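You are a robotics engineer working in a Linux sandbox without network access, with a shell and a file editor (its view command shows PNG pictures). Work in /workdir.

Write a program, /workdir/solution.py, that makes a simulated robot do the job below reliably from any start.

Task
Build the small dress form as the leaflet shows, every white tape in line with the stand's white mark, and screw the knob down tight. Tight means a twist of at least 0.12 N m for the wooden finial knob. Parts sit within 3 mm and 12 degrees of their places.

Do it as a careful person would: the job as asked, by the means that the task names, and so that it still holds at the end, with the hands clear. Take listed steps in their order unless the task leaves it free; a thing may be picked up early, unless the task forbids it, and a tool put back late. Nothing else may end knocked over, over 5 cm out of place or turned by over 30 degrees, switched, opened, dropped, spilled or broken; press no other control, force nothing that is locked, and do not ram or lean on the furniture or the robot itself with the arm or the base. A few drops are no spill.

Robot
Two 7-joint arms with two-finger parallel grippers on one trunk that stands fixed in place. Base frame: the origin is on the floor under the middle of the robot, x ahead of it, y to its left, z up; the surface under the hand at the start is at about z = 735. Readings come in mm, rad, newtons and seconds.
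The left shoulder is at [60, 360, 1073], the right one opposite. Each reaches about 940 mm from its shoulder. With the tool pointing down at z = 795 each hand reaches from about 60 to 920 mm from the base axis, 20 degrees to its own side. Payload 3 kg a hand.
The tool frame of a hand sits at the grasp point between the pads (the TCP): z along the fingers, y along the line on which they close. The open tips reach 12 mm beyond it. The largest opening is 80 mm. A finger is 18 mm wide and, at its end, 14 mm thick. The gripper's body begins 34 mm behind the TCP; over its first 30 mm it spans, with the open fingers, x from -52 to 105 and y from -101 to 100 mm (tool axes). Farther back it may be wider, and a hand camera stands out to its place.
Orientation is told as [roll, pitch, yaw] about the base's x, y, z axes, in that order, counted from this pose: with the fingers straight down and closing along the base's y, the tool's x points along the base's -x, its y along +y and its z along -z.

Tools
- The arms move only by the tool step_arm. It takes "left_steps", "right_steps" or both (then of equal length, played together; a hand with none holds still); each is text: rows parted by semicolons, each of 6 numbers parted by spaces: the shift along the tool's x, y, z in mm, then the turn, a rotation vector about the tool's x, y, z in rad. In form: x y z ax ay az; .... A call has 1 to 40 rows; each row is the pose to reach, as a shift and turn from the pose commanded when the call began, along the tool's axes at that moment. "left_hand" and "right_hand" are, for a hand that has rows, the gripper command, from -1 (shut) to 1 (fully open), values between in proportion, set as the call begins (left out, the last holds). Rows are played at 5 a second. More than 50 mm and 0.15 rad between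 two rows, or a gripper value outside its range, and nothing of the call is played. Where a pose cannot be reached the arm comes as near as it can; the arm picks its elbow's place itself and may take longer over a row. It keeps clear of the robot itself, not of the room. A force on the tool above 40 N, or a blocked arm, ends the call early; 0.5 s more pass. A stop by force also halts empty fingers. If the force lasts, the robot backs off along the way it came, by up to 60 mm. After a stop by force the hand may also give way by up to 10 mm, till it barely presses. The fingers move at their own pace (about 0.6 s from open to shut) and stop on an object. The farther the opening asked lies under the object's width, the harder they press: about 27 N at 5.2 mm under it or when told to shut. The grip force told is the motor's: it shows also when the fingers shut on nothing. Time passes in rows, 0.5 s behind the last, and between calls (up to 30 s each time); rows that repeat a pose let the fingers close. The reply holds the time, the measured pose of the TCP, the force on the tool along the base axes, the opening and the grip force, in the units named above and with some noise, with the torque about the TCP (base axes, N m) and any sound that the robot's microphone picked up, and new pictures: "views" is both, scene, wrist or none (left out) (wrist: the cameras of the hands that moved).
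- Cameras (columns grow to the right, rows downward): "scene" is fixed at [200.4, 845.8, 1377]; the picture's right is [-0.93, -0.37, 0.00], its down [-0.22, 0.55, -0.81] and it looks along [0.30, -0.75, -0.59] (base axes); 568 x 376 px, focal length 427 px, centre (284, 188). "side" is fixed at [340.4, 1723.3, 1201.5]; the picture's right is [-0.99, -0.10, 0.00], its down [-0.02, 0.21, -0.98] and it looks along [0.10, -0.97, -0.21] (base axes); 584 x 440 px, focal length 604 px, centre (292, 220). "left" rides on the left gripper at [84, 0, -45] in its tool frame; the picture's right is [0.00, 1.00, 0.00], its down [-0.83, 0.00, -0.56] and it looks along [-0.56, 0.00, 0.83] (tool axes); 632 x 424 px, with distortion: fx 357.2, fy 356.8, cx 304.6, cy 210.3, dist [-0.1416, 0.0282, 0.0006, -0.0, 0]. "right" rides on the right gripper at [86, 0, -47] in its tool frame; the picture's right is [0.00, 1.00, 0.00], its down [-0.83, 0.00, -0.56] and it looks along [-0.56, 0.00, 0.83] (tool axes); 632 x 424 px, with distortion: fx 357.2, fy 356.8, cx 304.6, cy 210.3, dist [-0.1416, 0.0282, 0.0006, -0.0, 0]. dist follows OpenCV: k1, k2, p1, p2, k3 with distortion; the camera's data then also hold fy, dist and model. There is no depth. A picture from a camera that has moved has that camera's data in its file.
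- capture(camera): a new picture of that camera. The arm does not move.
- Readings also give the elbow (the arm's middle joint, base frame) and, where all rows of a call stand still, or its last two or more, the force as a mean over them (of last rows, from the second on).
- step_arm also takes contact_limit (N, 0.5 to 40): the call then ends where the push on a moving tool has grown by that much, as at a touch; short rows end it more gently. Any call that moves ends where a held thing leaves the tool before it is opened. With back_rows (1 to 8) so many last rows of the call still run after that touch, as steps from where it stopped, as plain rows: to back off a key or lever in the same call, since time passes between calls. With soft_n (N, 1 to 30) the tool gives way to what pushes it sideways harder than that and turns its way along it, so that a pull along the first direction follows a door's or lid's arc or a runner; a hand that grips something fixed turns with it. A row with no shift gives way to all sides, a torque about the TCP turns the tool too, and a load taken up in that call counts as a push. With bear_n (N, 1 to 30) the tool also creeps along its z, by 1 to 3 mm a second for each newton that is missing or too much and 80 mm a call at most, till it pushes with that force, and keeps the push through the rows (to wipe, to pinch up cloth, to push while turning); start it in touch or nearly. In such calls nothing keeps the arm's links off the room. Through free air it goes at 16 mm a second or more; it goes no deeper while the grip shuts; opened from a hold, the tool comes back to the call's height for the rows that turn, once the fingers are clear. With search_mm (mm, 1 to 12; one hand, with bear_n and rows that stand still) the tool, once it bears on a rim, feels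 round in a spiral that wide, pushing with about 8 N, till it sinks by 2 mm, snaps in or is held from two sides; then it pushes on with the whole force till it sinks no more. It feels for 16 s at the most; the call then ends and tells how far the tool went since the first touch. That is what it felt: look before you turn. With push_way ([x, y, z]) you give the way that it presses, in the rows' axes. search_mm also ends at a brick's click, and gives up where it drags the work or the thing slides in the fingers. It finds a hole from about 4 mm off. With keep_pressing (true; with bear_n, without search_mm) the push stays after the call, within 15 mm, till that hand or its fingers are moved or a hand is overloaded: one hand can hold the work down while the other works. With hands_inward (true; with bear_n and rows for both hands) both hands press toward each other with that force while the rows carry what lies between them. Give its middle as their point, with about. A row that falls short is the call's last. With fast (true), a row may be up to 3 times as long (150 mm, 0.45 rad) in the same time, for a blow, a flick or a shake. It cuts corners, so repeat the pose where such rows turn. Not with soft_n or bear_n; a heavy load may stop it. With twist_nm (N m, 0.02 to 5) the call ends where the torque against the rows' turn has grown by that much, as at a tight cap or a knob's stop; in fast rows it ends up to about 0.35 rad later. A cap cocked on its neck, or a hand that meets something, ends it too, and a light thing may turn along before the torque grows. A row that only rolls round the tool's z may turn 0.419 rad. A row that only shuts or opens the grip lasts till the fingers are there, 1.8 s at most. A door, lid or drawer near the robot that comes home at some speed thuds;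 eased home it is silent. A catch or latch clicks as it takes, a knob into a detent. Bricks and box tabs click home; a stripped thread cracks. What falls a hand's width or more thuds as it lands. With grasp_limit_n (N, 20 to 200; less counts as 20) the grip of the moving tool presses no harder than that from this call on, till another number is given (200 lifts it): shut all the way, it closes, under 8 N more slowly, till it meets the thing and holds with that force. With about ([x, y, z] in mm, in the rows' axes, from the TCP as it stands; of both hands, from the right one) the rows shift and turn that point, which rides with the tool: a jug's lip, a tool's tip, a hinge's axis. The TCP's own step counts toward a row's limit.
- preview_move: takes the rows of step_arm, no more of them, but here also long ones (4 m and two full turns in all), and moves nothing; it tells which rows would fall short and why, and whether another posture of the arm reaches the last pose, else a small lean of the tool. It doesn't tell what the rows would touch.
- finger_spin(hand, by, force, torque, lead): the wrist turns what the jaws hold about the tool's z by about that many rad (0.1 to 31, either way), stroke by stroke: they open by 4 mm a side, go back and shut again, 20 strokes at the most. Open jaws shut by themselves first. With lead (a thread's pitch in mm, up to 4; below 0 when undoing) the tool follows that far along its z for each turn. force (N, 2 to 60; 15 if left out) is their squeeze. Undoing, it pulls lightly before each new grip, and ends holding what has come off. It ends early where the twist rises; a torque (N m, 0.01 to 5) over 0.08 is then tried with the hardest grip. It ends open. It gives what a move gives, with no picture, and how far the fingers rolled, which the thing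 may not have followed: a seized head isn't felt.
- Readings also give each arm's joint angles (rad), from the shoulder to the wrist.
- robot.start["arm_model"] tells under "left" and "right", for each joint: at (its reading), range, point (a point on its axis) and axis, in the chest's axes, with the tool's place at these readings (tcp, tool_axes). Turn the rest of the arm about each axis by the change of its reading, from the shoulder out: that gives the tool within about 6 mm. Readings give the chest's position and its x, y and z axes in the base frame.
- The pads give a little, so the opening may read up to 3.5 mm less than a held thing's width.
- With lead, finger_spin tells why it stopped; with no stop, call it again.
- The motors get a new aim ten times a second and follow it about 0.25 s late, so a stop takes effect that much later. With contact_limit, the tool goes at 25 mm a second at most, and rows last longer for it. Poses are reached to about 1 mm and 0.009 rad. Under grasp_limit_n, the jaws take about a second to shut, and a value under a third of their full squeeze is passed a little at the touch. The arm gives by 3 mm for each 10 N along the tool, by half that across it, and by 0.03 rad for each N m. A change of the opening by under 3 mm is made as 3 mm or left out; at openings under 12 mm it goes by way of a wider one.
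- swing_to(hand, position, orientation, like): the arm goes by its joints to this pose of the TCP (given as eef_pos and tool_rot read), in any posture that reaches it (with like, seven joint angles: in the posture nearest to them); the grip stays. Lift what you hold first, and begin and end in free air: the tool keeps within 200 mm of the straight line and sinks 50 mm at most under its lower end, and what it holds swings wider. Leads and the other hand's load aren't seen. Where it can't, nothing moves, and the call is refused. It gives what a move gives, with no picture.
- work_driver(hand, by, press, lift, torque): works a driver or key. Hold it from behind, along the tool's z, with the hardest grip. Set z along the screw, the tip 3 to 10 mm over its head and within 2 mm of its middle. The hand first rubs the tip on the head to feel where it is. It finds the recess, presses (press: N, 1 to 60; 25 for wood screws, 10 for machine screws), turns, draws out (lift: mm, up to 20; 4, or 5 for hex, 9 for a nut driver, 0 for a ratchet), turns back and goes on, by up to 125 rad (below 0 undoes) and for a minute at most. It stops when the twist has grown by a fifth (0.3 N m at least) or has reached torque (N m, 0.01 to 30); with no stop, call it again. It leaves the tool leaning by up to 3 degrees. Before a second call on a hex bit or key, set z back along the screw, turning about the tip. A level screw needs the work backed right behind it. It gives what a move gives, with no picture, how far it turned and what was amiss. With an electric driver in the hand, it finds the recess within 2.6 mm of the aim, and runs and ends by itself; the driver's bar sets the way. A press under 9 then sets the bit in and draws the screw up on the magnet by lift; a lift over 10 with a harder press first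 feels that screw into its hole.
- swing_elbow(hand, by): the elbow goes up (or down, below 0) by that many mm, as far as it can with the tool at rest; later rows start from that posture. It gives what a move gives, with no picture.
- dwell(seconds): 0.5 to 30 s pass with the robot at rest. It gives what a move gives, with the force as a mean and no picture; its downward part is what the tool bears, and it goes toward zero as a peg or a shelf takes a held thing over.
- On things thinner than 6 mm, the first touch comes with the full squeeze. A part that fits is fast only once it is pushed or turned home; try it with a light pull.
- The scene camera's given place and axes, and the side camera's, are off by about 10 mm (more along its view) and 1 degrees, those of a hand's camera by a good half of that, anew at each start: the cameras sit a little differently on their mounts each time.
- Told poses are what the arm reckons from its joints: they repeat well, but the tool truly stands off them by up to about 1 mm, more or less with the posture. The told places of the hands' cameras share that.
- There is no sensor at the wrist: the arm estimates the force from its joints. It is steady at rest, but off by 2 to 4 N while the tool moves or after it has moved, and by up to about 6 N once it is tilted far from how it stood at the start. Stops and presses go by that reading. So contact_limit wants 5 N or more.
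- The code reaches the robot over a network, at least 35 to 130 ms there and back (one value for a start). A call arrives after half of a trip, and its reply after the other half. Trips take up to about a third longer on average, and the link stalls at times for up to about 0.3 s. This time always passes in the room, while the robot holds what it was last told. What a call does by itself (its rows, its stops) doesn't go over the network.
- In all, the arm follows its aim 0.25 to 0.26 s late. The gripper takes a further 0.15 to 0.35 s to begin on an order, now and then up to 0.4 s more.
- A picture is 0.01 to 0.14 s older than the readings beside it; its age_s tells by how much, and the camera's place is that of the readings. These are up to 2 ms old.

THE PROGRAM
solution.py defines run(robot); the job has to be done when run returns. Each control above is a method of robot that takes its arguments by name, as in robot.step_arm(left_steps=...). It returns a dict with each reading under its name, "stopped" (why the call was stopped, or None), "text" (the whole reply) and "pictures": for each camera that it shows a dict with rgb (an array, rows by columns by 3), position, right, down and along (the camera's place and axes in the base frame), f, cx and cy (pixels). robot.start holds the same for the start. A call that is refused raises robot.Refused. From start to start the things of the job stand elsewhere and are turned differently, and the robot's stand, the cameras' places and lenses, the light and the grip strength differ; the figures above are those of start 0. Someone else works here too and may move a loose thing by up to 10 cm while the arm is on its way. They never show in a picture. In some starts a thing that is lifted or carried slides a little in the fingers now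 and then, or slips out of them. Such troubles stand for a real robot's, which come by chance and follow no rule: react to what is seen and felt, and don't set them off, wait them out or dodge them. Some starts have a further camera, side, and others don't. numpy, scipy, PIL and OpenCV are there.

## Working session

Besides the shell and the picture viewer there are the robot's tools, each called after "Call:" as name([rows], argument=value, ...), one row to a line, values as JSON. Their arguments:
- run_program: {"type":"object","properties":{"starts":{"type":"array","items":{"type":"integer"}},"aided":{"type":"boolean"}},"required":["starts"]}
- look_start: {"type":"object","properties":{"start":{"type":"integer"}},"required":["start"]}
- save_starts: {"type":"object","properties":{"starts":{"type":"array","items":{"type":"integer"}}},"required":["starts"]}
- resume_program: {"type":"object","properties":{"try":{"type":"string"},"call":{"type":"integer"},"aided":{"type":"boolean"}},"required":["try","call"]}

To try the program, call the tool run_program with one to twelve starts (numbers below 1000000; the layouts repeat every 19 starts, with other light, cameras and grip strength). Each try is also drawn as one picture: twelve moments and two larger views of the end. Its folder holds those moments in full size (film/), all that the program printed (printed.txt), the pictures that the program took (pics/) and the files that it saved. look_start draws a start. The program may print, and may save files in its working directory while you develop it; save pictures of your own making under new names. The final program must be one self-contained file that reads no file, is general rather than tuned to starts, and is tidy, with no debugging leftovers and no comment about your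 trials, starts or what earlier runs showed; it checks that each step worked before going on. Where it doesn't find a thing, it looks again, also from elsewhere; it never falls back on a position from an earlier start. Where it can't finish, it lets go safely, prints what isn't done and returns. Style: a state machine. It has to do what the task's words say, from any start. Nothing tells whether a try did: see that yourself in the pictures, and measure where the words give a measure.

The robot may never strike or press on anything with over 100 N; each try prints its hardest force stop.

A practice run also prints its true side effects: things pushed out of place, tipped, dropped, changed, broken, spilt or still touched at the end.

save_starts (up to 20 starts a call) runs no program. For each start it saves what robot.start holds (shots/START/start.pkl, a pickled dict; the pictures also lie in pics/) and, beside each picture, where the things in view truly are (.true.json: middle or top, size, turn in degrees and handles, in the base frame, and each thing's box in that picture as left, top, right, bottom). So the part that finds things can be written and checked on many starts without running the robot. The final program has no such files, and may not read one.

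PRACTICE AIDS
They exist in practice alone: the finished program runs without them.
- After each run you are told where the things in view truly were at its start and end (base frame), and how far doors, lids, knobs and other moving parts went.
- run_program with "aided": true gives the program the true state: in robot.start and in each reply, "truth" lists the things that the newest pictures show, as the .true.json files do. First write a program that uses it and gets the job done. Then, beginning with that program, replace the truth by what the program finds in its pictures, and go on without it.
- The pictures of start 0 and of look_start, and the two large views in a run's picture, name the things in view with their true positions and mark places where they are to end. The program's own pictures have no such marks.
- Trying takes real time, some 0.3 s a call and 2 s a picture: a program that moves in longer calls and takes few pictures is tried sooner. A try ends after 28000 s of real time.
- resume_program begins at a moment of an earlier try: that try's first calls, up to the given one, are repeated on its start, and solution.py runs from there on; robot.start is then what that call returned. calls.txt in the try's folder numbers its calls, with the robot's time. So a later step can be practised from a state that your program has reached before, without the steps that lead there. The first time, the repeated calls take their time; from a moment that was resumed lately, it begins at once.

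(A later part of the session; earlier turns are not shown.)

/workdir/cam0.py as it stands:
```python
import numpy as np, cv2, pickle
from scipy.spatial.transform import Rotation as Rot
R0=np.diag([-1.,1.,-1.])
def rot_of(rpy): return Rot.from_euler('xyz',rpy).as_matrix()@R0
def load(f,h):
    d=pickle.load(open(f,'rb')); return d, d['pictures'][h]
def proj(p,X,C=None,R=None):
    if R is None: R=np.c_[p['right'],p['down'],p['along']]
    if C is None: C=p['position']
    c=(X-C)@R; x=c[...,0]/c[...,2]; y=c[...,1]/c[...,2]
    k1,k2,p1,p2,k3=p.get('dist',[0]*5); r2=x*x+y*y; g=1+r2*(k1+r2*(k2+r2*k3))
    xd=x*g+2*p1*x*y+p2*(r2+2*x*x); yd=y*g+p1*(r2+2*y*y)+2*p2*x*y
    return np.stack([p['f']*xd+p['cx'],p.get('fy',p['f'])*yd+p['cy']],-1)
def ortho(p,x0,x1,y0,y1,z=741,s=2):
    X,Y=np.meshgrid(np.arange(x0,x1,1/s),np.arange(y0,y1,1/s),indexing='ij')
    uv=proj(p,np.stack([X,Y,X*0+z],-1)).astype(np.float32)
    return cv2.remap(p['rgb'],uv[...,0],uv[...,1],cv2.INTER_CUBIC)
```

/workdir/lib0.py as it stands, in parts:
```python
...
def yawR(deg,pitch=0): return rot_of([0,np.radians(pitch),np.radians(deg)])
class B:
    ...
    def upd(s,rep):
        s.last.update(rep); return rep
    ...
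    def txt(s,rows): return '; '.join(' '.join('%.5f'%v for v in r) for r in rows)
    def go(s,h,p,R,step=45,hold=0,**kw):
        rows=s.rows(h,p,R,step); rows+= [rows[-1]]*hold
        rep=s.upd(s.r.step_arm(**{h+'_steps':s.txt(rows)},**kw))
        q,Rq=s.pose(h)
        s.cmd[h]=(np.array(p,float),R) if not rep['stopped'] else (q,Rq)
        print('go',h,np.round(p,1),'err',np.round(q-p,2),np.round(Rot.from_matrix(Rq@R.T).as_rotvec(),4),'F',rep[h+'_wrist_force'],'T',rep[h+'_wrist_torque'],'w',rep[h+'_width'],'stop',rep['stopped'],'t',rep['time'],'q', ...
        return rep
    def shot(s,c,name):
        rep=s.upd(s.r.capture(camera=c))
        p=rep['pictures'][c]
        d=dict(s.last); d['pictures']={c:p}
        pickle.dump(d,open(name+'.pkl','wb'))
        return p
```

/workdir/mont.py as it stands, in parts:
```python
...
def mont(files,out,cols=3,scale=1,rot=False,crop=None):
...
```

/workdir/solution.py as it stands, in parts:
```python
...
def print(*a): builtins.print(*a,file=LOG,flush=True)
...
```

```bash
cd /workdir; cut -c1-210 runs/006_start0/log.txt | awk '/=====/{print;n=0;next}{n++; if(n>=4) print}' | sed 's/ q \[.*//' | grep -v "^go.*1100\.\]" | head -90; grep -c thud runs/006_start0/log.txt
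```

```text
go right [ 420 -380 1100] err [-0.1  0.  -0.2] [0.    0.    0.002] F [-1.6, -0.6, 0.0] T [-0.13, -0.16, -0.13] w 80.2 stop None t 5.6
===== column left 0 0
go left [304.  66. 772.] err [ 0.4  0.1 -0.3] [0.    0.    0.002] F [0.6, 0.5, 2.3] T [-0.1, 0.1, 0.05] w 33.4 stop None t 14.3
go left [ 304.   66. 1060.] err [-0.2 -0.4 -0.1] [0.    0.    0.002] F [0.8, -1.1, -1.0] T [0.02, 0.09, -0.07] w 33.4 stop None t 16.4
go left [ 506.    8. 1060.] err [0.5 0.5 0.5] [ 0.    -0.002  0.002] F [0.6, 0.5, 1.4] T [-0.15, 0.19, 0.08] w 33.4 stop None t 18.0
go left [ 506.    8. 1034.] err [ 0.1  0.  -0.4] [ 0.    -0.002  0.002] F [0.4, 0.0, 3.3] T [-0.1, -0.02, 0.21] w 33.4 stop None t 19.3
go left [ 506.    8. 1008.] err [ 0.3 -0.4  0. ] [ 0.    -0.002  0.002] F [-0.4, -0.8, 1.6] T [-0.03, -0.08, 0.13] w 33.4 stop None t 21.8
go left [ 506.    8. 1008.] err [ 0.3 -0.4  0. ] [ 0.    -0.002  0.002] F [-0.4, -0.9, 1.8] T [-0.01, -0.09, 0.14] w 80.2 stop None t 24.7
go left [ 506.    8. 1060.] err [-0.1  0.5  0.1] [ 0.    -0.002  0.002] F [-0.8, -0.2, 0.2] T [-0.11, -0.11, 0.04] w 80.2 stop None t 25.6
[('iron dress form stand', [506.0, 8.0, 869.0], 112.0), ('turned column', [505.0, 8.0, 779.0], 8.0)]
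===== purple right 49.0 112.0
go right [ 541.7 -352.9  754.5] err [ 0.11 -0.29  0.7 ] [ 0.0002 -0.0028 -0.0022] F [-4.0, -1.9, 2.3] T [0.12, -0.5, 0.11] w 42.9 stop None t 36.1
go right [ 541.7 -352.9 1060. ] err [-0.59 -0.49  0.3 ] [-0.0013 -0.0015 -0.0022] F [-0.6, -0.3, -0.4] T [-0.09, -0.14, 0.07] w 42.6 stop None t 38.3
go right [ 502.7   13.2 1060. ] err [ 0.17 -1.25  0.  ] [ 0.0013  0.0048 -0.0038] F [-3.0, -1.4, 0.0] T [0.13, -0.34, 0.01] w 42.6 stop None t 41.4
go right [ 502.7   13.2 1016.5] err [-0.03  0.05 -0.6 ] [ 0.0004  0.0045 -0.0038] F [-2.6, -0.8, 1.0] T [-0.08, -0.32, -0.03] w 42.6 stop None t 43.8
go right [502.7  13.2 990.5] err [-0.23  0.15  0.  ] [ 0.0004  0.0045 -0.0038] F [-4.1, -1.4, -0.5] T [-0.04, -0.5, 0.06] w 42.6 stop None t 46.2
go right [502.7  13.2 990.5] err [-0.23  0.15  0.1 ] [ 0.0004  0.0045 -0.0038] F [-4.1, -1.4, -0.2] T [-0.04, -0.52, 0.06] w 79.4 stop None t 48.7
go right [ 502.7   13.2 1060. ] err [-1.03 -0.05  0.6 ] [ 0.002   0.003  -0.0038] F [-1.9, -2.0, -0.7] T [0.03, -0.34, -0.12] w 79.4 stop None t 49.6
[('iron dress form stand', [506.0, 8.0, 869.0], 112.0), ('purple felt slice', [504.0, 7.0, 809.0], 112.0)]
===== blue left -48.0 -68.0
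go left [518.1 450.4 754.5] err [-0.05 -0.09 -0.1 ] [ 0.0001  0.0028 -0.0002] F [0.2, -0.8, 2.6] T [0.0, 0.1, 0.14] w 40.3 stop None t 60.2
go left [ 518.1  450.4 1060. ] err [-0.45 -0.09 -0.2 ] [ 0.0001  0.0028 -0.0002] F [0.4, -0.5, -0.1] T [0.09, 0.0, 0.0] w 40.3 stop None t 62.3
go left [ 506.4    1.7 1060. ] err [ 0.01 -0.39 -0.5 ] [-0.0011 -0.0026 -0.0022] F [0.5, 0.5, 0.6] T [-0.14, -0.06, 0.06] w 40.3 stop None t 64.9
go left [ 506.4    1.7 1016.5] err [-0.19  0.21 -0.1 ] [-0.0011 -0.0026 -0.0002] F [0.5, 0.2, 1.6] T [-0.07, 0.06, 0.16] w 40.3 stop None t 66.4
go left [506.4   1.7 990.5] err [0.21 0.31 0.  ] [-0.0011 -0.0026 -0.0022] F [2.2, 0.6, 2.9] T [0.01, -0.09, 0.13] w 40.3 stop None t 68.9
go left [506.4   1.7 990.5] err [0.21 0.31 0.  ] [-0.0011 -0.0026 -0.0022] F [0.6, -0.1, 2.3] T [-0.04, -0.06, 0.12] w 80.2 stop None t 71.5
go left [ 506.4    1.7 1060. ] err [0.01 0.31 0.5 ] [-0.003  -0.0033 -0.0022] F [0.4, 1.2, 0.2] T [-0.12, 0.12, -0.06] w 80.2 stop None t 72.5
[('iron dress form stand', [506.0, 8.0, 869.0], 112.0), ('blue felt slice', [504.0, 7.0, 829.0], 112.0)]
===== teal right 217.0 112.0
go right [346.4 -85.2 754.5] err [0.09 0.31 0.  ] [-0.0028  0.0004 -0.0012] F [-3.8, -0.6, 0.2] T [-0.15, -0.36, 0.03] w 79.4 stop None t 85.0
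go right [346.4 -85.2 754.5] err [0.09 0.31 0.  ] [-0.0044 -0.0008 -0.0012] F [-4.1, -0.6, 0.4] T [-0.14, -0.4, 0.03] w 35.0 stop None t 88.1
go right [ 346.4  -85.2 1060. ] err [-0.01 -0.39 -0.5 ] [-0.0044 -0.0008 -0.0012] F [-1.3, -0.5, -0.5] T [0.04, -0.25, 0.09] w 35.0 stop None t 90.2
go right [ 503.    13.3 1060. ] err [0.29 0.34 0.2 ] [ 0.0037 -0.0039  0.0032] F [-2.4, -1.3, -0.6] T [-0.09, -0.35, -0.01] w 35.0 stop None t 93.6
go right [ 503.    13.3 1016.5] err [-0.11 -0.06 -0.1 ] [ 0.0034 -0.003  -0.0018] F [-2.6, -0.1, -0.8] T [-0.21, -0.33, -0.05] w 35.0 stop None t 95.1
go right [503.   13.3 990.5] err [-0.01  0.04 -0.2 ] [ 0.003  -0.002  -0.0038] F [-6.2, -2.1, 0.7] T [0.0, -0.35, -0.05] w 35.0 stop None t 97.6
go right [503.   13.3 990.5] err [ 0.19  0.14 -0.1 ] [-0.0002  0.0032 -0.0038] F [-4.1, -2.9, 0.2] T [0.06, -0.26, -0.11] w 80.2 stop None t 100.2
go right [ 503.    13.3 1060. ] err [ 0.09 -0.26  0.1 ] [-0.0002  0.0032 -0.0038] F [-2.1, -1.3, -0.7] T [0.06, -0.22, 0.16] w 80.2 stop None t 101.2
[('iron dress form stand', [506.0, 8.0, 869.0], 112.0), ('teal felt slice', [505.0, 7.0, 849.0], 111.0)]
===== green left -81.0 -68.0
go left [566.8 316.1 754.5] err [ 0.22 -0.06  0.5 ] [ 0.0018  0.0013 -0.0003] F [-1.0, -0.6, 4.5] T [-0.1, 0.11, 0.12] w 30.8 stop None t 113.3
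go left [ 566.8  316.1 1060. ] err [-0.38  0.44 -0.4 ] [ 0.0018  0.0013 -0.0003] F [1.5, 1.3, 1.6] T [-0.11, 0.2, 0.17] w 30.8 stop None t 115.3
go left [ 507.8    2.2 1060. ] err [-0.28 -0.85  0.2 ] [ 0.0035 -0.0007 -0.0032] F [1.0, 1.3, 0.5] T [-0.15, 0.2, 0.02] w 30.8 stop None t 117.5
go left [ 507.8    2.2 1016.5] err [0.32 0.05 0.  ] [ 0.0019  0.0007 -0.0032] F [1.1, -0.4, 4.1] T [-0.01, 0.08, 0.13] w 30.8 stop None t 119.1
go left [507.8   2.2 990.5] err [0.62 0.15 0.4 ] [ 0.0028  0.0011 -0.0032] F [1.8, 0.2, 3.4] T [-0.11, -0.1, 0.11] w 30.8 stop None t 121.5
go left [507.8   2.2 990.5] err [ 0.32 -0.05  0.1 ] [0.0028 0.0011 0.0038] F [-0.4, -0.2, 1.9] T [-0.08, 0.0, 0.21] w 79.4 stop None t 124.4
go left [ 507.8    2.2 1060. ] err [-0.18 -0.05  0.5 ] [0.0019 0.0008 0.0038] F [0.6, -0.6, 1.1] T [0.03, 0.14, 0.01] w 79.4 stop None t 125.4
[('iron dress form stand', [506.0, 8.0, 869.0], 112.0), ('green felt slice', [506.0, 8.0, 869.0], 112.0)]
===== yellow right 66.0 112.0
go right [ 351.  -320.6  754.5] err [-0.75  0.01  1.  ] [ 0.0035  0.0028 -0.0019] F [-4.2, -1.3, 10.3] T [-0.09, -0.19, -0.15] w 35.7 stop None t 137.3
go right [ 351.  -320.6 1060. ] err [-0.35  0.31  0.7 ] [ 0.0046 -0.002  -0.0019] F [-0.4, 0.1, 2.2] T [-0.14, -0.06, -0.04] w 35.0 stop None t 141.3
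go right [ 508.1   15.3 1060. ] err [-0.11  0.48 -0.4 ] [ 0.0045 -0.0004  0.0022] F [-3.5, -0.8, -0.8] T [-0.07, -0.39, -0.01] w 35.0 stop None t 143.8
go right [ 508.1   15.3 1016.5] err [0.19 0.28 0.  ] [ 0.0026 -0.0011  0.0002] F [-2.1, -0.1, -1.1] T [-0.16, -0.11, 0.09] w 35.0 stop None t 145.4
go right [508.1  15.3 990.5] err [ 0.29  0.18 21.6 ] [ 0.0026 -0.0011  0.0002] F [-2.5, -1.8, -1.2] T [0.02, -0.22, 0.08] w 35.0 stop stopped in row 4 (right hand): the force on the tool changed by as much as w
time: 153.0
left_eef_pos: [420.0, 380.3, 1100.1]
left_tool_rot: [-0.002, 0.0, -0.002]
left_wrist_force: [1.3, -0.8, 1.4]
left_mean force: [1.26, -0.69, 1.47]
left_wrist_torque: [-0.02, 0.17, 0.08]
left_width: 79.4
left_gripper_force: 0.1
left_joint angles: [0.044, -0.613, -0.087, 2.576, -0.052, 1.176, -0.01]
left_elbow: [-54.1, 372.0, 1378.8]
right_eef_pos: [505.7, 13.7, 986.9]
right_tool_rot: [0.0, -0.001, 1.953]
right_wrist_force: [-4.1, 1.1, 1.1]
right_mean force: [-3.41, -1.12, 2.29]
right_wrist_torque: [-0.14, -0.43, -0.03]
right_width: 34.2
right_gripper_force: 24.9
right_joint angles: [1.948, 1.028, -1.557, 1.965, 1.068, 1.36, -1.915]
right_elbow: [37.0, -77.8, 1235.0]
right joints allow a turn about the tool's z of: [4.014, -2.094]
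the right tool went since the first touch: [-2.7, -1.7, -24.9]
chest position: [0.0, 0.1, 1072.8]
chest axes: [[1.0, 0.0, 0.0], [0.0, 1.0, 0.0], [0.0, 0.0, 1.0]]
stopped in row 5 (right hand): it sank and bears again, or is held from two sides; the commanded pose is now the measured one
go right [505.7  13.7 986.9] err [-0.1 -0.1  0.1] [ 0.0009  0.0004 -0.0018] F [-3.9, 0.7, 0.6] T [-0.14, -0.46, 0.02] w 79.4 stop None t 155.0
go right [ 505.7   13.7 1060. ] err [ 0.4 -0.3 -0.1] [ 0.0022 -0.0002 -0.0038] F [-2.4, 0.0, -0.1] T [-0.07, -0.41, 0.07] w 79.4 stop None t 156.0
[('iron dress form stand', [506.0, 8.0, 869.0], 112.0), ('yellow felt slice', [509.0, 8.0, 889.0], 112.0)]
===== orange left -171.0 -68.0
go left [481.3 230.1 754.5] err [-0.87 -0.99  9.3 ] [-0.0044  0.0023 -0.0015] F [-0.5, 1.2, 2.9] T [-0.21, -0.03, 0.2] w 79.4 stop stopped in row 4 (left hand): the force on the tool passed its limit at 40 N (t
go left [481.3 230.1 754.5] err [ 0.23 -0.29  1.7 ] [ 0.0017  0.0023 -0.0035] F [-2.6, 1.4, 9.7] T [-0.06, -0.1, 0.22] w 39.5 stop None t 171.4
go left [ 481.3  230.1 1060. ] err [ 0.63 -1.09 -0.1 ] [ 0.0017  0.0023 -0.0035] F [0.9, 0.1, 1.0] T [-0.09, 0.09, -0.11] w 39.5 stop None t 173.4
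go left [ 513.1    4.4 1060. ] err [-0.07 -0.38 -0.8 ] [ 0.0009  0.0004 -0.0072] F [-0.1, 0.4, 1.1] T [-0.11, -0.05, 0.09] w 39.5 stop None t 176.6
go left [ 513.1    4.4 1016.5] err [-0.07 -1.08 -0.8 ] [ 0.      0.     -0.0052] F [1.3, -0.9, 2.4] T [0.06, 0.14, 0.13] w 39.5 stop None t 178.2
go left [513.1   4.4 990.5] err [-0.27 -1.08 -0.4 ] [-0.0007  0.0019 -0.0052] F [-1.3, -0.4, 2.6] T [-0.08, 0.12, 0.14] w 39.1 stop None t 180.6
go left [513.1   4.4 990.5] err [ 0.33 -0.68 -0.4 ] [-0.0007  0.0019 -0.0052] F [0.1, 0.2, 2.2] T [-0.16, 0.01, 0.14] w 79.4 stop None t 183.3
go left [ 513.1    4.4 1060. ] err [ 0.43 -0.38 -0.7 ] [-0.0007  0.0019 -0.0032] F [1.6, 0.5, 1.2] T [0.0, 0.18, -0.01] w 79.4 stop None t 184.2
[('iron dress form stand', [506.0, 8.0, 869.0], 112.0), ('orange felt slice', [510.0, 10.0, 909.0], 112.0)]
6
```

View /workdir/runs/006_start0/film.png

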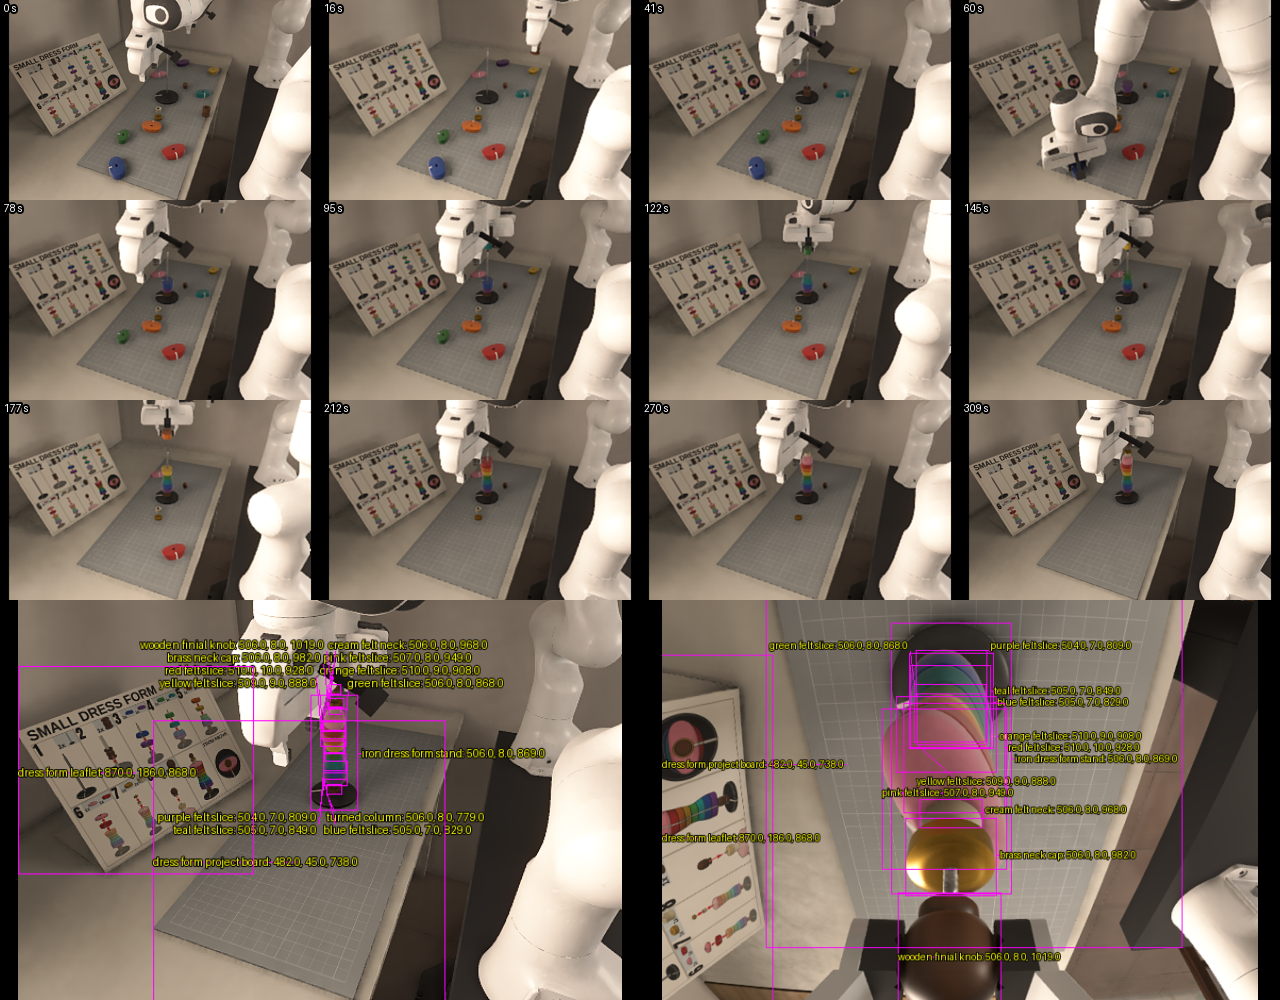

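```bash
cd /workdir; cut -c1-330 runs/006_start0/log.txt | sed -n '/===== red/,$p' | awk '/=====/{print;n=0;next}{n++; if(n>=4) print}' | sed 's/ q \[[^]]*\]//; s/err \[[^]]*\] \[[^]]*\]//' | grep -v "^go.*1100\.\]" | grep -v "^left_\|^right_\|chest" | head -60; grep "40 N" runs/006_start0/log.txt | cut -c100-600
cat > tmp/v3.py <<'E'
import sys; sys.path.insert(0,'.')
from cam0 import *; from mont import mont
ims=[]
for f in sys.argv[3:]:
    d=pickle.load(open(sys.argv[1]+'/'+f+'.pkl','rb')); p=list(d['pictures'].values())[0]; ims.append(p['rgb'][::-1,::-1,::-1].copy())
mont(ims,'tmp/m.png',cols=int(sys.argv[2]))
E
python tmp/v3.py runs/006_start0 3 purple_a purple_b purple_c green_b pink_b pink_e "neck cap_b" "neck cap_e" knob_b
```

```text
===== red left 43.0 -68.0
go left [365.4 327.1 754.5]  F [0.8, -1.5, 6.8] T [0.05, 0.23, 0.19] w 40.3 stop stopped in row 2 (left hand): the force on the tool passed its limit at 40 N (the readings are from after the stop); the commanded pose is now the measured one t 193.4 q [0.112, 0.291, -0.082, 2.927, -0.
go left [ 365.4  327.1 1060. ]  F [0.7, 0.2, 0.9] T [-0.05, 0.07, -0.08] w 39.1 stop None t 195.5 []
go left [ 512.8    4.3 1060. ]  F [0.9, -0.3, 2.3] T [-0.13, 0.13, 0.04] w 39.1 stop None t 198.8 []
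go left [ 512.8    4.3 1016.5]  F [0.7, -0.8, 1.7] T [-0.02, 0.14, 0.1] w 39.1 stop None t 200.4 []
go left [512.8   4.3 990.5]  F [-0.7, -1.3, 2.6] T [-0.1, 0.13, 0.25] w 39.1 stop None t 202.9 []
go left [512.8   4.3 990.5]  F [1.3, -1.0, 3.2] T [-0.03, 0.08, 0.09] w 80.2 stop None t 205.5 []
go left [ 512.8    4.3 1060. ]  F [1.3, 0.6, 0.6] T [0.04, 0.05, -0.03] w 80.2 stop None t 206.5 []
[('iron dress form stand', [506.0, 8.0, 869.0], 112.0), ('red felt slice', [510.0, 10.0, 928.0], 111.0)]
===== pink right 223.0 112.0
go right [ 620.4 -184.2  754.5]  F [-2.4, -0.2, 0.2] T [-0.15, -0.31, -0.01] w 79.4 stop None t 218.9 []
go right [ 620.4 -184.2  754.5]  F [-1.3, 0.9, 1.7] T [-0.32, -0.25, -0.01] w 31.2 stop None t 221.9 []
go right [ 620.4 -184.2 1060. ]  F [-1.8, -2.1, -1.5] T [0.08, -0.29, 0.0] w 31.2 stop None t 224.0 []
go right [ 505.1   14.1 1060. ]  F [-2.1, -0.9, 1.2] T [-0.03, -0.33, 0.03] w 31.2 stop None t 227.3 []
go right [ 505.1   14.1 1016.5]  F [-0.7, -2.3, 0.9] T [0.16, 0.01, 0.04] w 31.2 stop None t 228.9 []
go right [505.1  14.1 990.5]  F [-1.9, -1.3, -1.8] T [-0.11, -0.12, 0.11] w 31.2 stop stopped in row 5 (right hand): the force on the tool changed by as much as was asked; the commanded pose now lies on the row's line, as far along as the tool got t 230.5 q [0.283, 0.176, 0.433, 2
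time: 240.7
right joints allow a turn about the tool's z of: [3.316, -2.443]
the right tool went since the first touch: [-0.1, -0.6, -5.3]
stops so far: 2, the hardest at 40 N
stopped in row 5 (right hand): it sank and bears again, or is held from two sides; the commanded pose is now the measured one
go right [503.9  13.8 999.3]  F [-4.7, -1.9, 1.2] T [-0.07, -0.62, -0.01] w 79.8 stop None t 242.8 []
go right [ 503.9   13.8 1060. ]  F [-2.7, -1.4, -0.6] T [-0.06, -0.35, 0.02] w 79.8 stop None t 243.7 []
[('iron dress form stand', [506.0, 8.0, 869.0], 112.0), ('pink felt slice', [507.0, 8.0, 949.0], 112.0)]
===== felt neck left -90 -90
go left [504.  118.  754.5]  F [1.6, -0.2, 3.6] T [-0.16, 0.14, 0.07] w 18.6 stop None t 255.7 []
go left [ 504.  118. 1060.]  F [1.6, -1.2, 0.8] T [0.1, 0.18, 0.08] w 18.6 stop None t 257.7 []
go left [ 506.    8. 1060.]  F [1.0, 1.1, 1.5] T [-0.07, -0.02, 0.0] w 18.6 stop None t 259.7 []
go left [ 506.     8.  1016.5]  F [0.1, 0.5, 2.0] T [-0.31, 0.01, 0.16] w 18.6 stop None t 262.0 []
go left [506.    8.  990.5]  F [0.8, 0.9, 3.2] T [-0.02, 0.03, 0.1] w 18.6 stop None t 264.4 []
go left [506.    8.  990.5]  F [0.8, 0.9, 3.3] T [-0.02, 0.07, 0.1] w 79.8 stop None t 267.1 []
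go left [ 506.    8. 1060.]  F [1.6, -1.2, 1.1] T [0.09, 0.17, 0.07] w 79.8 stop None t 268.1 []
[('iron dress form stand', [506.0, 8.0, 869.0], 112.0), ('cream felt neck', [506.0, 8.0, 968.0], 0.0)]
===== neck cap left -90 -90
go left [487.  162.  754.5]  F [0.1, 0.1, 3.7] T [0.0, 0.14, 0.13] w 30.8 stop None t 279.8 []
go left [ 487.  162. 1060.]  F [1.2, 0.1, 0.1] T [-0.07, 0.22, 0.05] w 30.8 stop None t 281.9 []
go left [ 506.    8. 1060.]  F [1.6, -0.8, 0.4] T [0.02, 0.05, 0.02] w 30.8 stop None t 284.0 []
go left [ 506.     8.  1016.5]  F [1.0, -0.2, 3.3] T [-0.03, 0.09, 0.19] w 30.8 stop None t 286.3 []
go left [506.    8.  996.5]  F [0.9, -0.3, 3.4] T [0.04, 0.01, 0.27] w 30.8 stop None t 288.4 []
go left [506.    8.  996.5]  F [0.9, -0.3, 4.0] T [0.04, 0.01, 0.27] w 79.8 stop None t 291.2 []
go left [ 506.    8. 1060.]  F [0.0, -0.2, 1.9] T [-0.14, 0.0, -0.08] w 79.8 stop None t 292.2 []
[('iron dress form stand', [506.0, 8.0, 869.0], 112.0), ('brass neck cap', [506.0, 8.0, 982.0], -101.0)]
===== knob right 90 90
go right [ 449. -110.  760.]  F [-1.6, 1.3, -1.0] T [-0.22, -0.25, 0.0] w 26.2 stop None t 303.7 []
go right [ 449. -110. 1060.]  F [-2.4, -0.1, -1.2] T [-0.08, -0.28, -0.04] w 26.2 stop None t 305.8 []
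go right [ 506.    8. 1060.]  F [-3.2, -1.1, 0.4] T [-0.07, -0.49, -0.07] w 26.2 stop None t 307.3 []
go right [ 506.    8. 1022.]  F [-3.0, 1.3, -0.8] T [-0.24, -0.39, -0.07] w 26.2 stop None t 308.9 []
[-0.21, -0.03, 0.2] w 79.4 stop stopped in row 4 (left hand): the force on the tool passed its limit at 40 N (the readings are from after the stop); the commanded pose is now the measured one t 169.0 q [0.63, 0.419, -0.239, 2.532, 0.466, 0.225, -3.032] []
05, 0.23, 0.19] w 40.3 stop stopped in row 2 (left hand): the force on the tool passed its limit at 40 N (the readings are from after the stop); the commanded pose is now the measured one t 193.4 q [0.112, 0.291, -0.082, 2.927, -0.297, -0.079, 1.082] []
```

View /workdir/tmp/m.png

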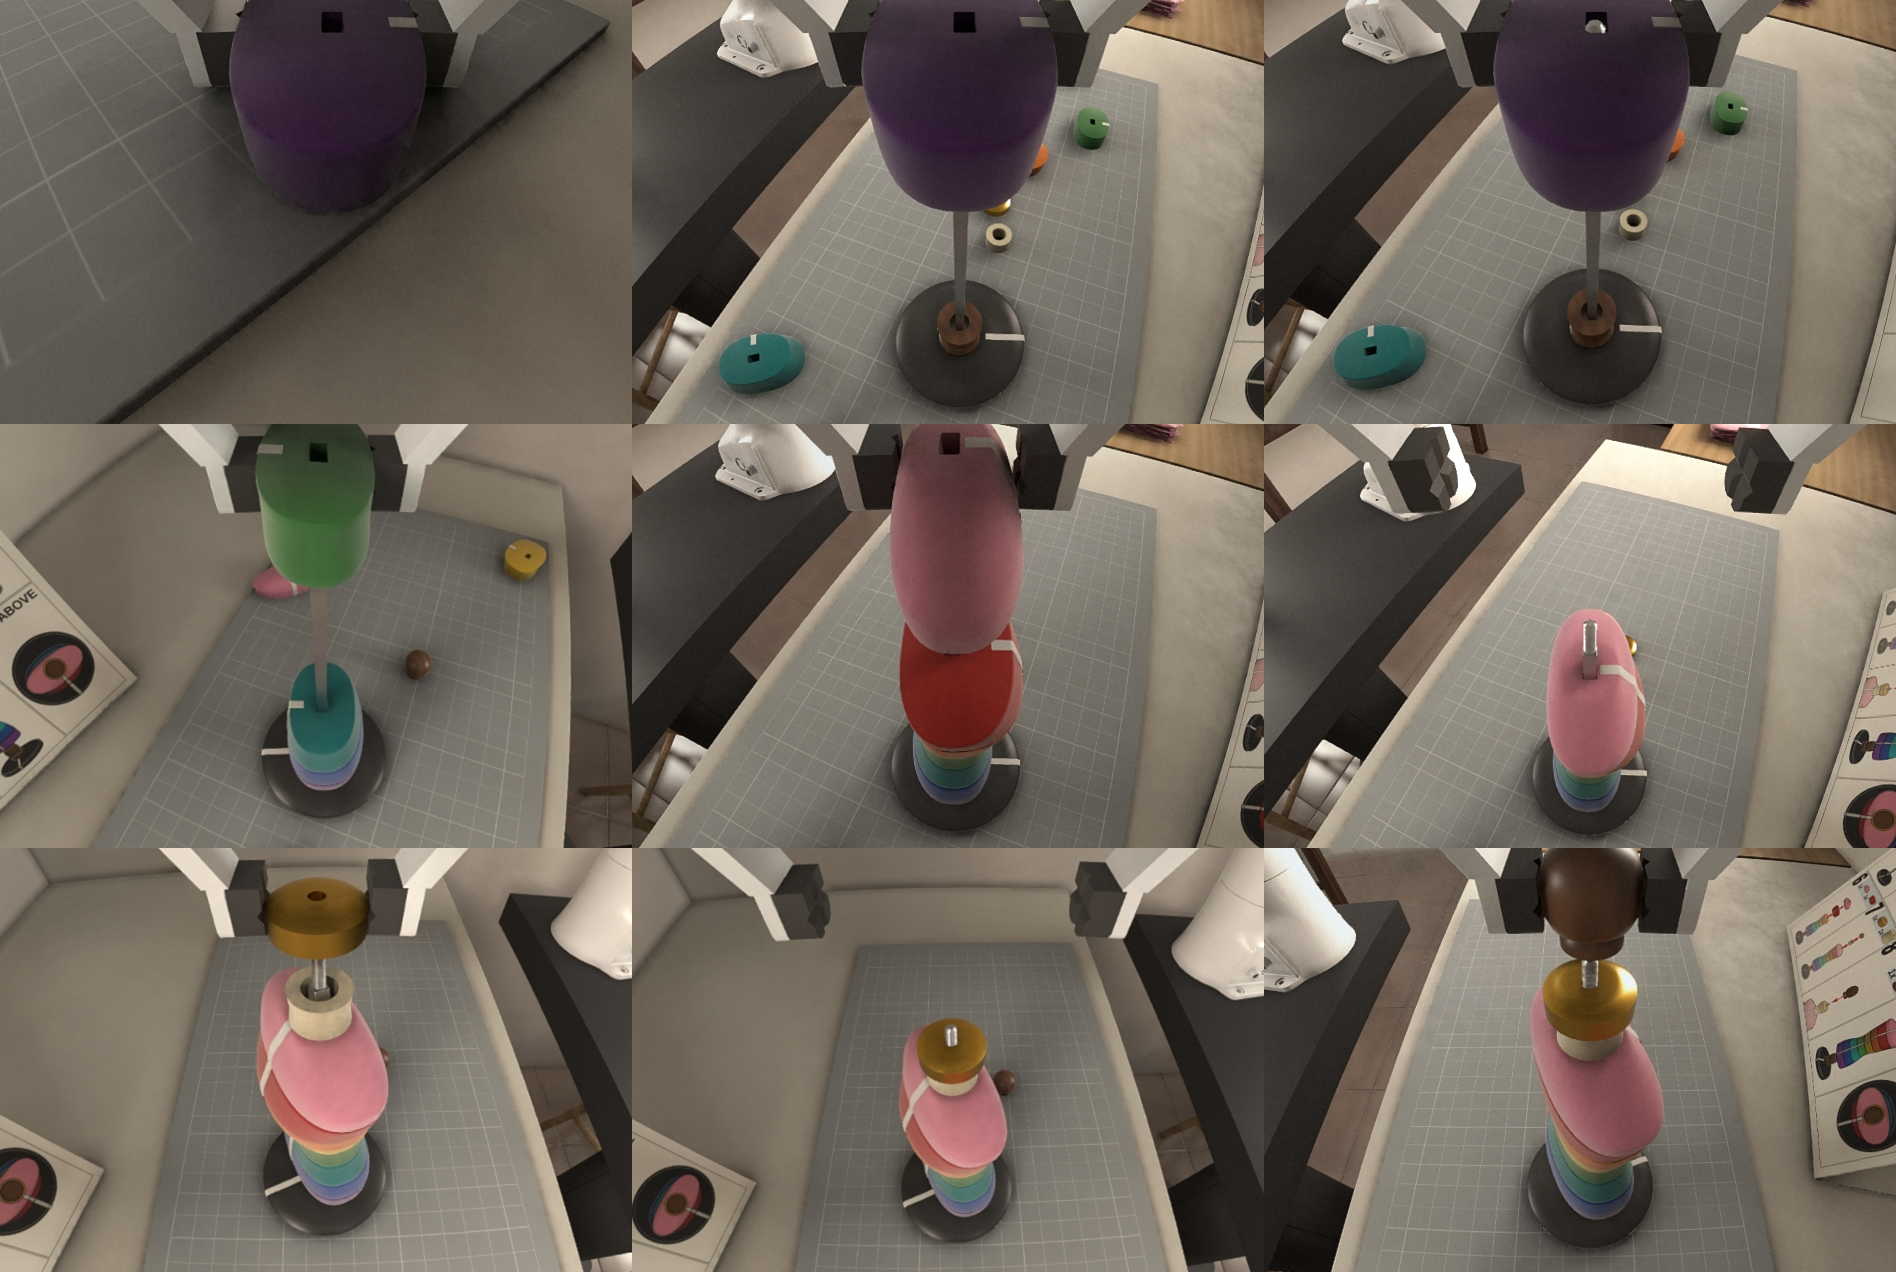

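```bash
cd /workdir; tail -3 runs/006_start0/calls.txt | cut -c1-200; cat > tmp/exp2.py <<'E'

def brief(rep,h='right'):
    print([l for l in rep['text'].split('\n') if not l.startswith(('left','chest','right_joint','right_elbow'))], [(t['name'][:12],t['centre'],t['yaw'],t.get('tilt')) for t in rep.get('truth',[]) if 'knob' in t['name'] or 'stand' in t['name']])
def run(robot):
    b=B(robot); h='right'
    p,R=b.cmd[h]
    b.go(h,p-[0,0,16],R,step=1.5,contact_limit=5); b.shot(h,'k0'); brief(b.last)
    rep=b.upd(robot.finger_spin(hand=h,by=6.3,force=15,torque=0.2,lead=0.8)); b.shot(h,'k1'); brief(rep); brief(dict(b.last,text=''))
    rep=b.upd(robot.finger_spin(hand=h,by=31,force=15,torque=0.2,lead=0.8)); b.shot(h,'k2'); brief(rep); brief(dict(b.last,text=''))
E
cat lib0.py tmp/exp2.py > solution.py
```

```text
183 307.3 s step_arm
184 308.9 s step_arm
185 308.9 s capture
```

Call:
resume_program(try="006_start0", call=185, aided=true)

```text
start 0: the program ran to its end; ended at 405 s after 6 calls; force stops 2, the hardest at 40 N; side effects: none; picture: runs/007_start0/film.png
truly, at the start (base frame, mm): iron dress form stand middle [506.0, 8.0, 869.0], turned 112.0 degrees; turned column middle [304.0, 66.0, 761.0], turned 7.0 degrees; purple felt slice middle [539.0, -356.0, 751.0], turned 49.0 degrees; blue felt slice middle [514.0, 455.0, 751.0], turned 132.0 degrees; teal felt slice middle [352.0, -81.0, 751.0], turned -143.0 degrees; green felt slice middle [566.0, 321.0, 751.0], turned 99.0 degrees; yellow felt slice middle [349.0, -325.0, 751.0], turned 66.0 degrees; orange felt slice middle [487.0, 231.0, 751.0], turned 9.0 degrees; red felt slice middle [361.0, 323.0, 751.0], turned -137.0 degrees; pink felt slice middle [626.0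, -179.0, 752.0], turned -137.0 degrees; cream felt neck middle [504.0, 118.0, 749.0], turned -4.0 degrees; brass neck cap middle [487.0, 162.0, 746.0], turned -101.0 degrees; wooden finial knob middle [449.0, -110.0, 756.0], turned -5.0 degrees; dress form project board middle [482.0, 45.0, 738.0], turned -89.0 degrees; dress form leaflet middle [870.0, 186.0, 868.0], turned -105.0 degrees
truly, at the end (base frame, mm): iron dress form stand middle [506.0, 8.0, 869.0], turned 112.0 degrees; turned column middle [506.0, 8.0, 779.0], turned 8.0 degrees; purple felt slice middle [504.0, 7.0, 809.0], turned 111.0 degrees; blue felt slice middle [505.0, 7.0, 829.0], turned 112.0 degrees; teal felt slice middle [505.0, 7.0, 849.0], turned 111.0 degrees; green felt slice middle [506.0, 8.0, 869.0], turned 112.0 degrees; yellow felt slice middle [509.0, 9.0, 889.0], turned 112.0 degrees; orange felt slice middle [511.0, 9.0, 909.0], turned 112.0 degrees; red felt slice middle [510.0, 10.0, 929.0], turned 111.0 degrees; pink felt slice middle [507.0, 8.0, 950.0], turned 112.0 degrees; cream felt neck middle [506.0, 8.0, 969.0], turned 0.0 degrees; brass neck cap middle [506.0, 8.0, 982.0], turned -101.0 degrees; wooden finial knob middle [506.0, 8.0, 1005.0], turned 22.0 degrees; dress form project board middle [482.0, 45.0, 738.0], turned -89.0 degrees; dress form leaflet middle [870.0, 186.0, 868.0], turned -105.0 degrees
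go right [ 506.4    7.8 1006. ] err [-0.5  0.   7.1] [-0.     0.002 -0.   ] F [-2.6, -3.1, -0.3] T [0.04, -0.2, 0.03] w 26.2 stop stopped in row 8 (right hand): the force on the tool changed by as much as was asked; the commanded pose now lies on the row's line, as far along as the tool got t 311.1 q [0.576, 0.15, 0.119, 2.033, -0.021, 0.962, -0.867] []
['taken'] [('iron dress f', [506.0, 8.0, 869.0], 112.0, 0), ('wooden finia', [506.0, 8.0, 1011.0], -6.0, 1)]
['time: 339.5', 'right_eef_pos: [505.8, 7.7, 1012.8]', 'right_tool_rot: [0.002, -0.005, 1.55]', 'right_wrist_force: [-1.3, -0.4, 0.4]', 'right_mean force: [-1.27, -0.36, 0.34]', 'right_wrist_torque: [-0.13, -0.14, 0.06]', 'right_width: 41.4', 'right_gripper_force: 0.0', 'stops so far: 2, the hardest at 40 N', 'fingers rolled: 6.301', 'strokes: 4'] [('iron dress f', [506.0, 8.0, 869.0], 112.0, 0), ('wooden finia', [506.0, 8.0, 1008.0], -7.0, 0)]
[''] [('iron dress f', [506.0, 8.0, 869.0], 112.0, 0), ('wooden finia', [506.0, 8.0, 1008.0], -7.0, 0)]
['time: 404.5', 'right_eef_pos: [505.6, 7.4, 1010.7]', 'right_tool_rot: [0.011, -0.005, -1.072]', 'right_wrist_force: [-4.5, -1.2, 0.5]', 'right_mean force: [-4.53, -1.28, 0.38]', 'right_wrist_torque: [-0.18, -0.5, 0.02]', 'right_width: 41.4', 'right_gripper_force: 0.1', 'stops so far: 2, the hardest at 40 N', 'fingers rolled: 18.326', 'strokes: 7'] [('iron dress f', [506.0, 8.0, 869.0], 112.0, 0), ('wooden finia', [506.0, 8.0, 1005.0], 22.0, 0)]
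[''] [('iron dress f', [506.0, 8.0, 869.0], 112.0, 0), ('wooden finia', [506.0, 8.0, 1005.0], 22.0, 0)]
```

```bash
cd /workdir; cat runs/007_start0/calls.txt | tail -7; python - <<'E'
import pickle
d=pickle.load(open('runs/007_start0/k2.pkl','rb'))
print([k for k in d.keys()])
print([t for t in d['truth'] if 'knob' in t['name'] or 'stand' in t['name']])
for k in d:
    if not k.startswith(('left','right','chest','arm','pict','truth')): print(k,repr(d[k])[:300])
E
python tmp/v3.py runs/007_start0 3 k0 k1 k2
```

```text
185 308.9 s capture
186 311.1 s step_arm
187 311.2 s capture
188 339.5 s finger_spin
189 339.6 s capture
190 404.5 s finger_spin
191 404.6 s capture
['stopped', 'text', 'time', 'left_eef_pos', 'left_tool_rot', 'left_wrist_force', 'left_wrist_torque', 'left_width', 'left_gripper_force', 'left_joint angles', 'left_elbow', 'right_eef_pos', 'right_tool_rot', 'right_wrist_force', 'right_wrist_torque', 'right_width', 'right_gripper_force', 'right_joint angles', 'right_elbow', 'chest position', 'chest axes', 'stops so far', 'taken', 'truth', 'pictures', 'arm_model', "right joints allow a turn about the tool's z of", 'stopped in row 8 (right hand)', 'left_mean force', 'right_mean force', 'fingers rolled', 'strokes']
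[{'name': 'iron dress form stand', 'centre': [506.0, 8.0, 869.0], 'size': [112.0, 112.0, 256.0], 'yaw': 112.0, 'tilt': 0, 'foot_top_z': [741.0, 997.0]}, {'name': 'wooden finial knob', 'centre': [506.0, 8.0, 1005.0], 'size': [27.0, 27.0, 31.0], 'yaw': 22.0, 'tilt': 0, 'foot_top_z': [990.0, 1021.0]}]
stopped None
text 'taken'
time 404.5
stops so far '2, the hardest at 40 N'
taken ''
stopped in row 8 (right hand) "the force on the tool changed by as much as was asked; the commanded pose now lies on the row's line, as far along as the tool got"
fingers rolled 18.326
strokes 7
```

View /workdir/tmp/m.png

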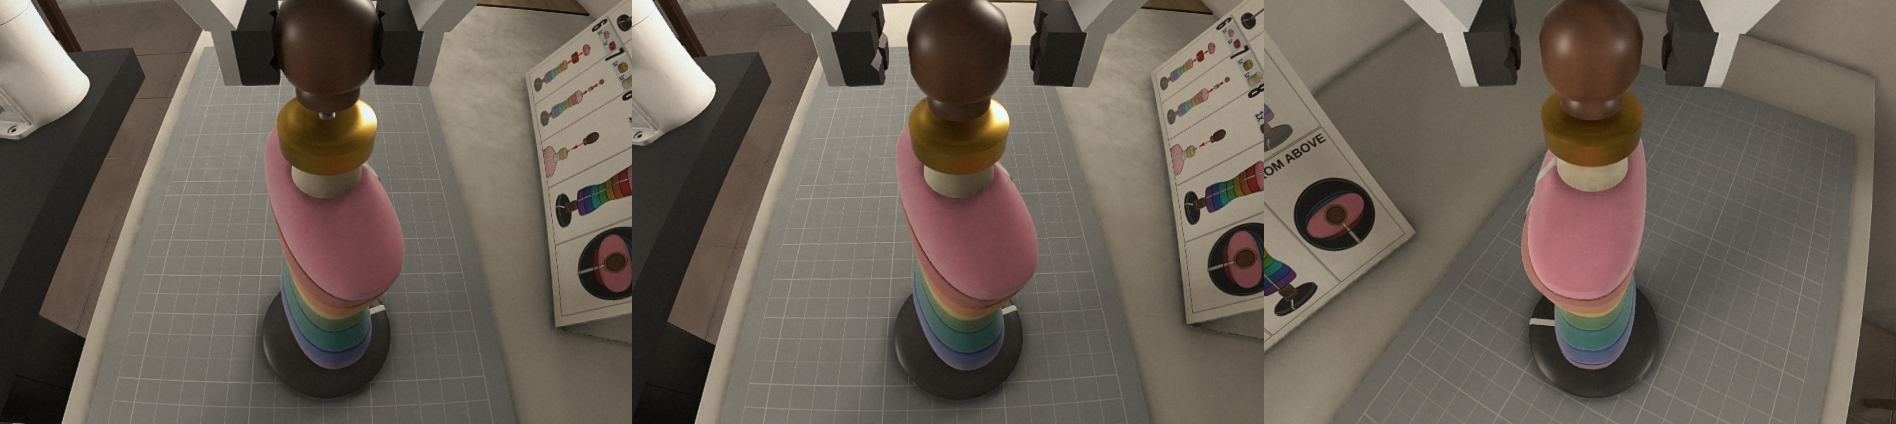

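```bash
cd /workdir; cat > tmp/exp2.py <<'E'

def brief(rep,h='right'):
    print([l for l in rep['text'].split('\n') if not l.startswith(('left','chest','right_joint','right_elbow','right_wrist_f'))], rep['stopped'], [(t['name'][:12],t['centre'],t['yaw'],t.get('tilt')) for t in rep.get('truth',[]) if 'knob' in t['name'] or 'stand' in t['name']])
def run(robot):
    b=B(robot); h='right'
    for i in range(3):
        rep=b.upd(robot.finger_spin(hand=h,by=31,force=15,torque=0.2,lead=1.0)); b.shot(h,'k%d'%i); brief(dict(b.last,text=rep['text'],stopped=rep['stopped']))
E
cat lib0.py tmp/exp2.py > solution.py
```

```text
(no output)
```

Call:
resume_program(try="007_start0", call=191, aided=true)

```text
start 0: the program ran to its end; ended at 506 s after 6 calls; force stops 0; side effects: none; picture: runs/008_start0/film.png
truly, at the start (base frame, mm): iron dress form stand middle [506.0, 8.0, 869.0], turned 112.0 degrees; turned column middle [304.0, 66.0, 761.0], turned 7.0 degrees; purple felt slice middle [539.0, -356.0, 751.0], turned 49.0 degrees; blue felt slice middle [514.0, 455.0, 751.0], turned 132.0 degrees; teal felt slice middle [352.0, -81.0, 751.0], turned -143.0 degrees; green felt slice middle [566.0, 321.0, 751.0], turned 99.0 degrees; yellow felt slice middle [349.0, -325.0, 751.0], turned 66.0 degrees; orange felt slice middle [487.0, 231.0, 751.0], turned 9.0 degrees; red felt slice middle [361.0, 323.0, 751.0], turned -137.0 degrees; pink felt slice middle [626.0, -179.0, 752.0], turned -137.0 degrees; cream felt neck middle [504.0, 118.0, 749.0], turned -4.0 degrees; brass neck cap middle [487.0, 162.0, 746.0], turned -101.0 degrees; wooden finial knob middle [449.0, -110.0, 756.0], turned -5.0 degrees; dress form project board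 middle [482.0, 45.0, 738.0], turned -89.0 degrees; dress form leaflet middle [870.0, 186.0, 868.0], turned -105.0 degrees
truly, at the end (base frame, mm): iron dress form stand middle [506.0, 7.0, 869.0], turned 111.0 degrees; turned column middle [506.0, 8.0, 779.0], turned 8.0 degrees; purple felt slice middle [504.0, 7.0, 809.0], turned 111.0 degrees; blue felt slice middle [505.0, 7.0, 829.0], turned 112.0 degrees; teal felt slice middle [505.0, 7.0, 849.0], turned 111.0 degrees; green felt slice middle [506.0, 8.0, 869.0], turned 111.0 degrees; yellow felt slice middle [509.0, 8.0, 889.0], turned 111.0 degrees; orange felt slice middle [510.0, 9.0, 909.0], turned 112.0 degrees; red felt slice middle [510.0, 9.0, 929.0], turned 111.0 degrees; pink felt slice middle [507.0, 8.0, 950.0], turned 111.0 degrees; cream felt neck middle [506.0, 8.0, 969.0], turned 0.0 degrees; brass neck cap middle [506.0, 7.0, 982.0], turned -102.0 degrees; wooden finial knob middle [506.0, 7.0, 1003.0], turned 132.0 degrees; dress form project board middle [482.0, 45.0, 738.0], turned -89.0 degrees; dress form leaflet middle [870.0, 186.0, 868.0], turned -105.0 degrees
['time: 465.8', 'right_eef_pos: [505.7, 7.4, 1009.4]', 'right_tool_rot: [0.001, -0.011, -0.902]', 'right_mean force: [-0.95, -2.02, 0.62]', 'right_wrist_torque: [-0.02, -0.06, 0.1]', 'right_width: 41.0', 'right_gripper_force: 0.1', 'stops so far: 2, the hardest at 40 N', 'fingers rolled: 15.533', 'strokes: 6'] None [('iron dress f', [506.0, 8.0, 869.0], 112.0, 0), ('wooden finia', [506.0, 8.0, 1003.0], -152.0, 0)]
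['time: 491.9', 'right_eef_pos: [505.8, 7.4, 1009.7]', 'right_tool_rot: [-0.003, 0.007, 1.763]', 'right_mean force: [-2.27, -0.66, -1.51]', 'right_wrist_torque: [-0.12, -0.3, 0.01]', 'right_width: 41.0', 'right_gripper_force: 0.2', 'stops so far: 2, the hardest at 40 N', 'fingers rolled: 1.082', 'strokes: 2', 'stopped: the twist at the wrist rose to the torque asked for'] the twist at the wrist rose to the torque asked for [('iron dress f', [506.0, 8.0, 869.0], 112.0, 0), ('wooden finia', [506.0, 8.0, 1003.0], 136.0, 0)]
['time: 505.7', 'right_eef_pos: [506.0, 7.7, 1009.5]', 'right_tool_rot: [-0.007, 0.002, 1.246]', 'right_mean force: [-0.38, -2.12, -0.46]', 'right_wrist_torque: [0.15, -0.12, -0.15]', 'right_width: 41.0', 'right_gripper_force: 0.2', 'stops so far: 2, the hardest at 40 N', 'fingers rolled: 0.384', 'strokes: 2', 'stopped: the twist at the wrist rose to the torque asked for'] the twist at the wrist rose to the torque asked for [('iron dress f', [506.0, 7.0, 869.0], 111.0, 0), ('wooden finia', [506.0, 7.0, 1003.0], 132.0, 0)]
```

```bash
cd /workdir; cat > tmp/exp2.py <<'E'

def run(robot):
    b=B(robot); h='right'
    p,R=b.cmd[h]; y=np.degrees(b.last['right_tool_rot'][2])
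    b.go(h,p,yawR(y+100),hold=1); b.go(h,p,yawR(y+200),hold=1); y+=200
    b.go(h,p,yawR(y),hold=6,right_hand=-1)
    for i in range(1,41):
        rows=b.rows(h,p,yawR(y-4*i)); rep=b.upd(robot.step_arm(right_steps=b.txt(rows+rows[-1:]))); b.cmd[h]=(p,yawR(y-4*i))
        if i%2==0: b.upd(robot.capture(camera='right'))
        T=b.last['truth']
        print(4*i,round(y-np.degrees(rep['right_tool_rot'][2]),1),rep['right_wrist_torque'][2],rep['right_gripper_force'],[t['yaw'] for t in T if 'knob' in t['name'] or 'stand' in t['name']] if i%2==0 else '',rep.get('heard',''),rep['stopped'] or '')
E
cat lib0.py tmp/exp2.py > solution.py
```

```text
(no output)
```

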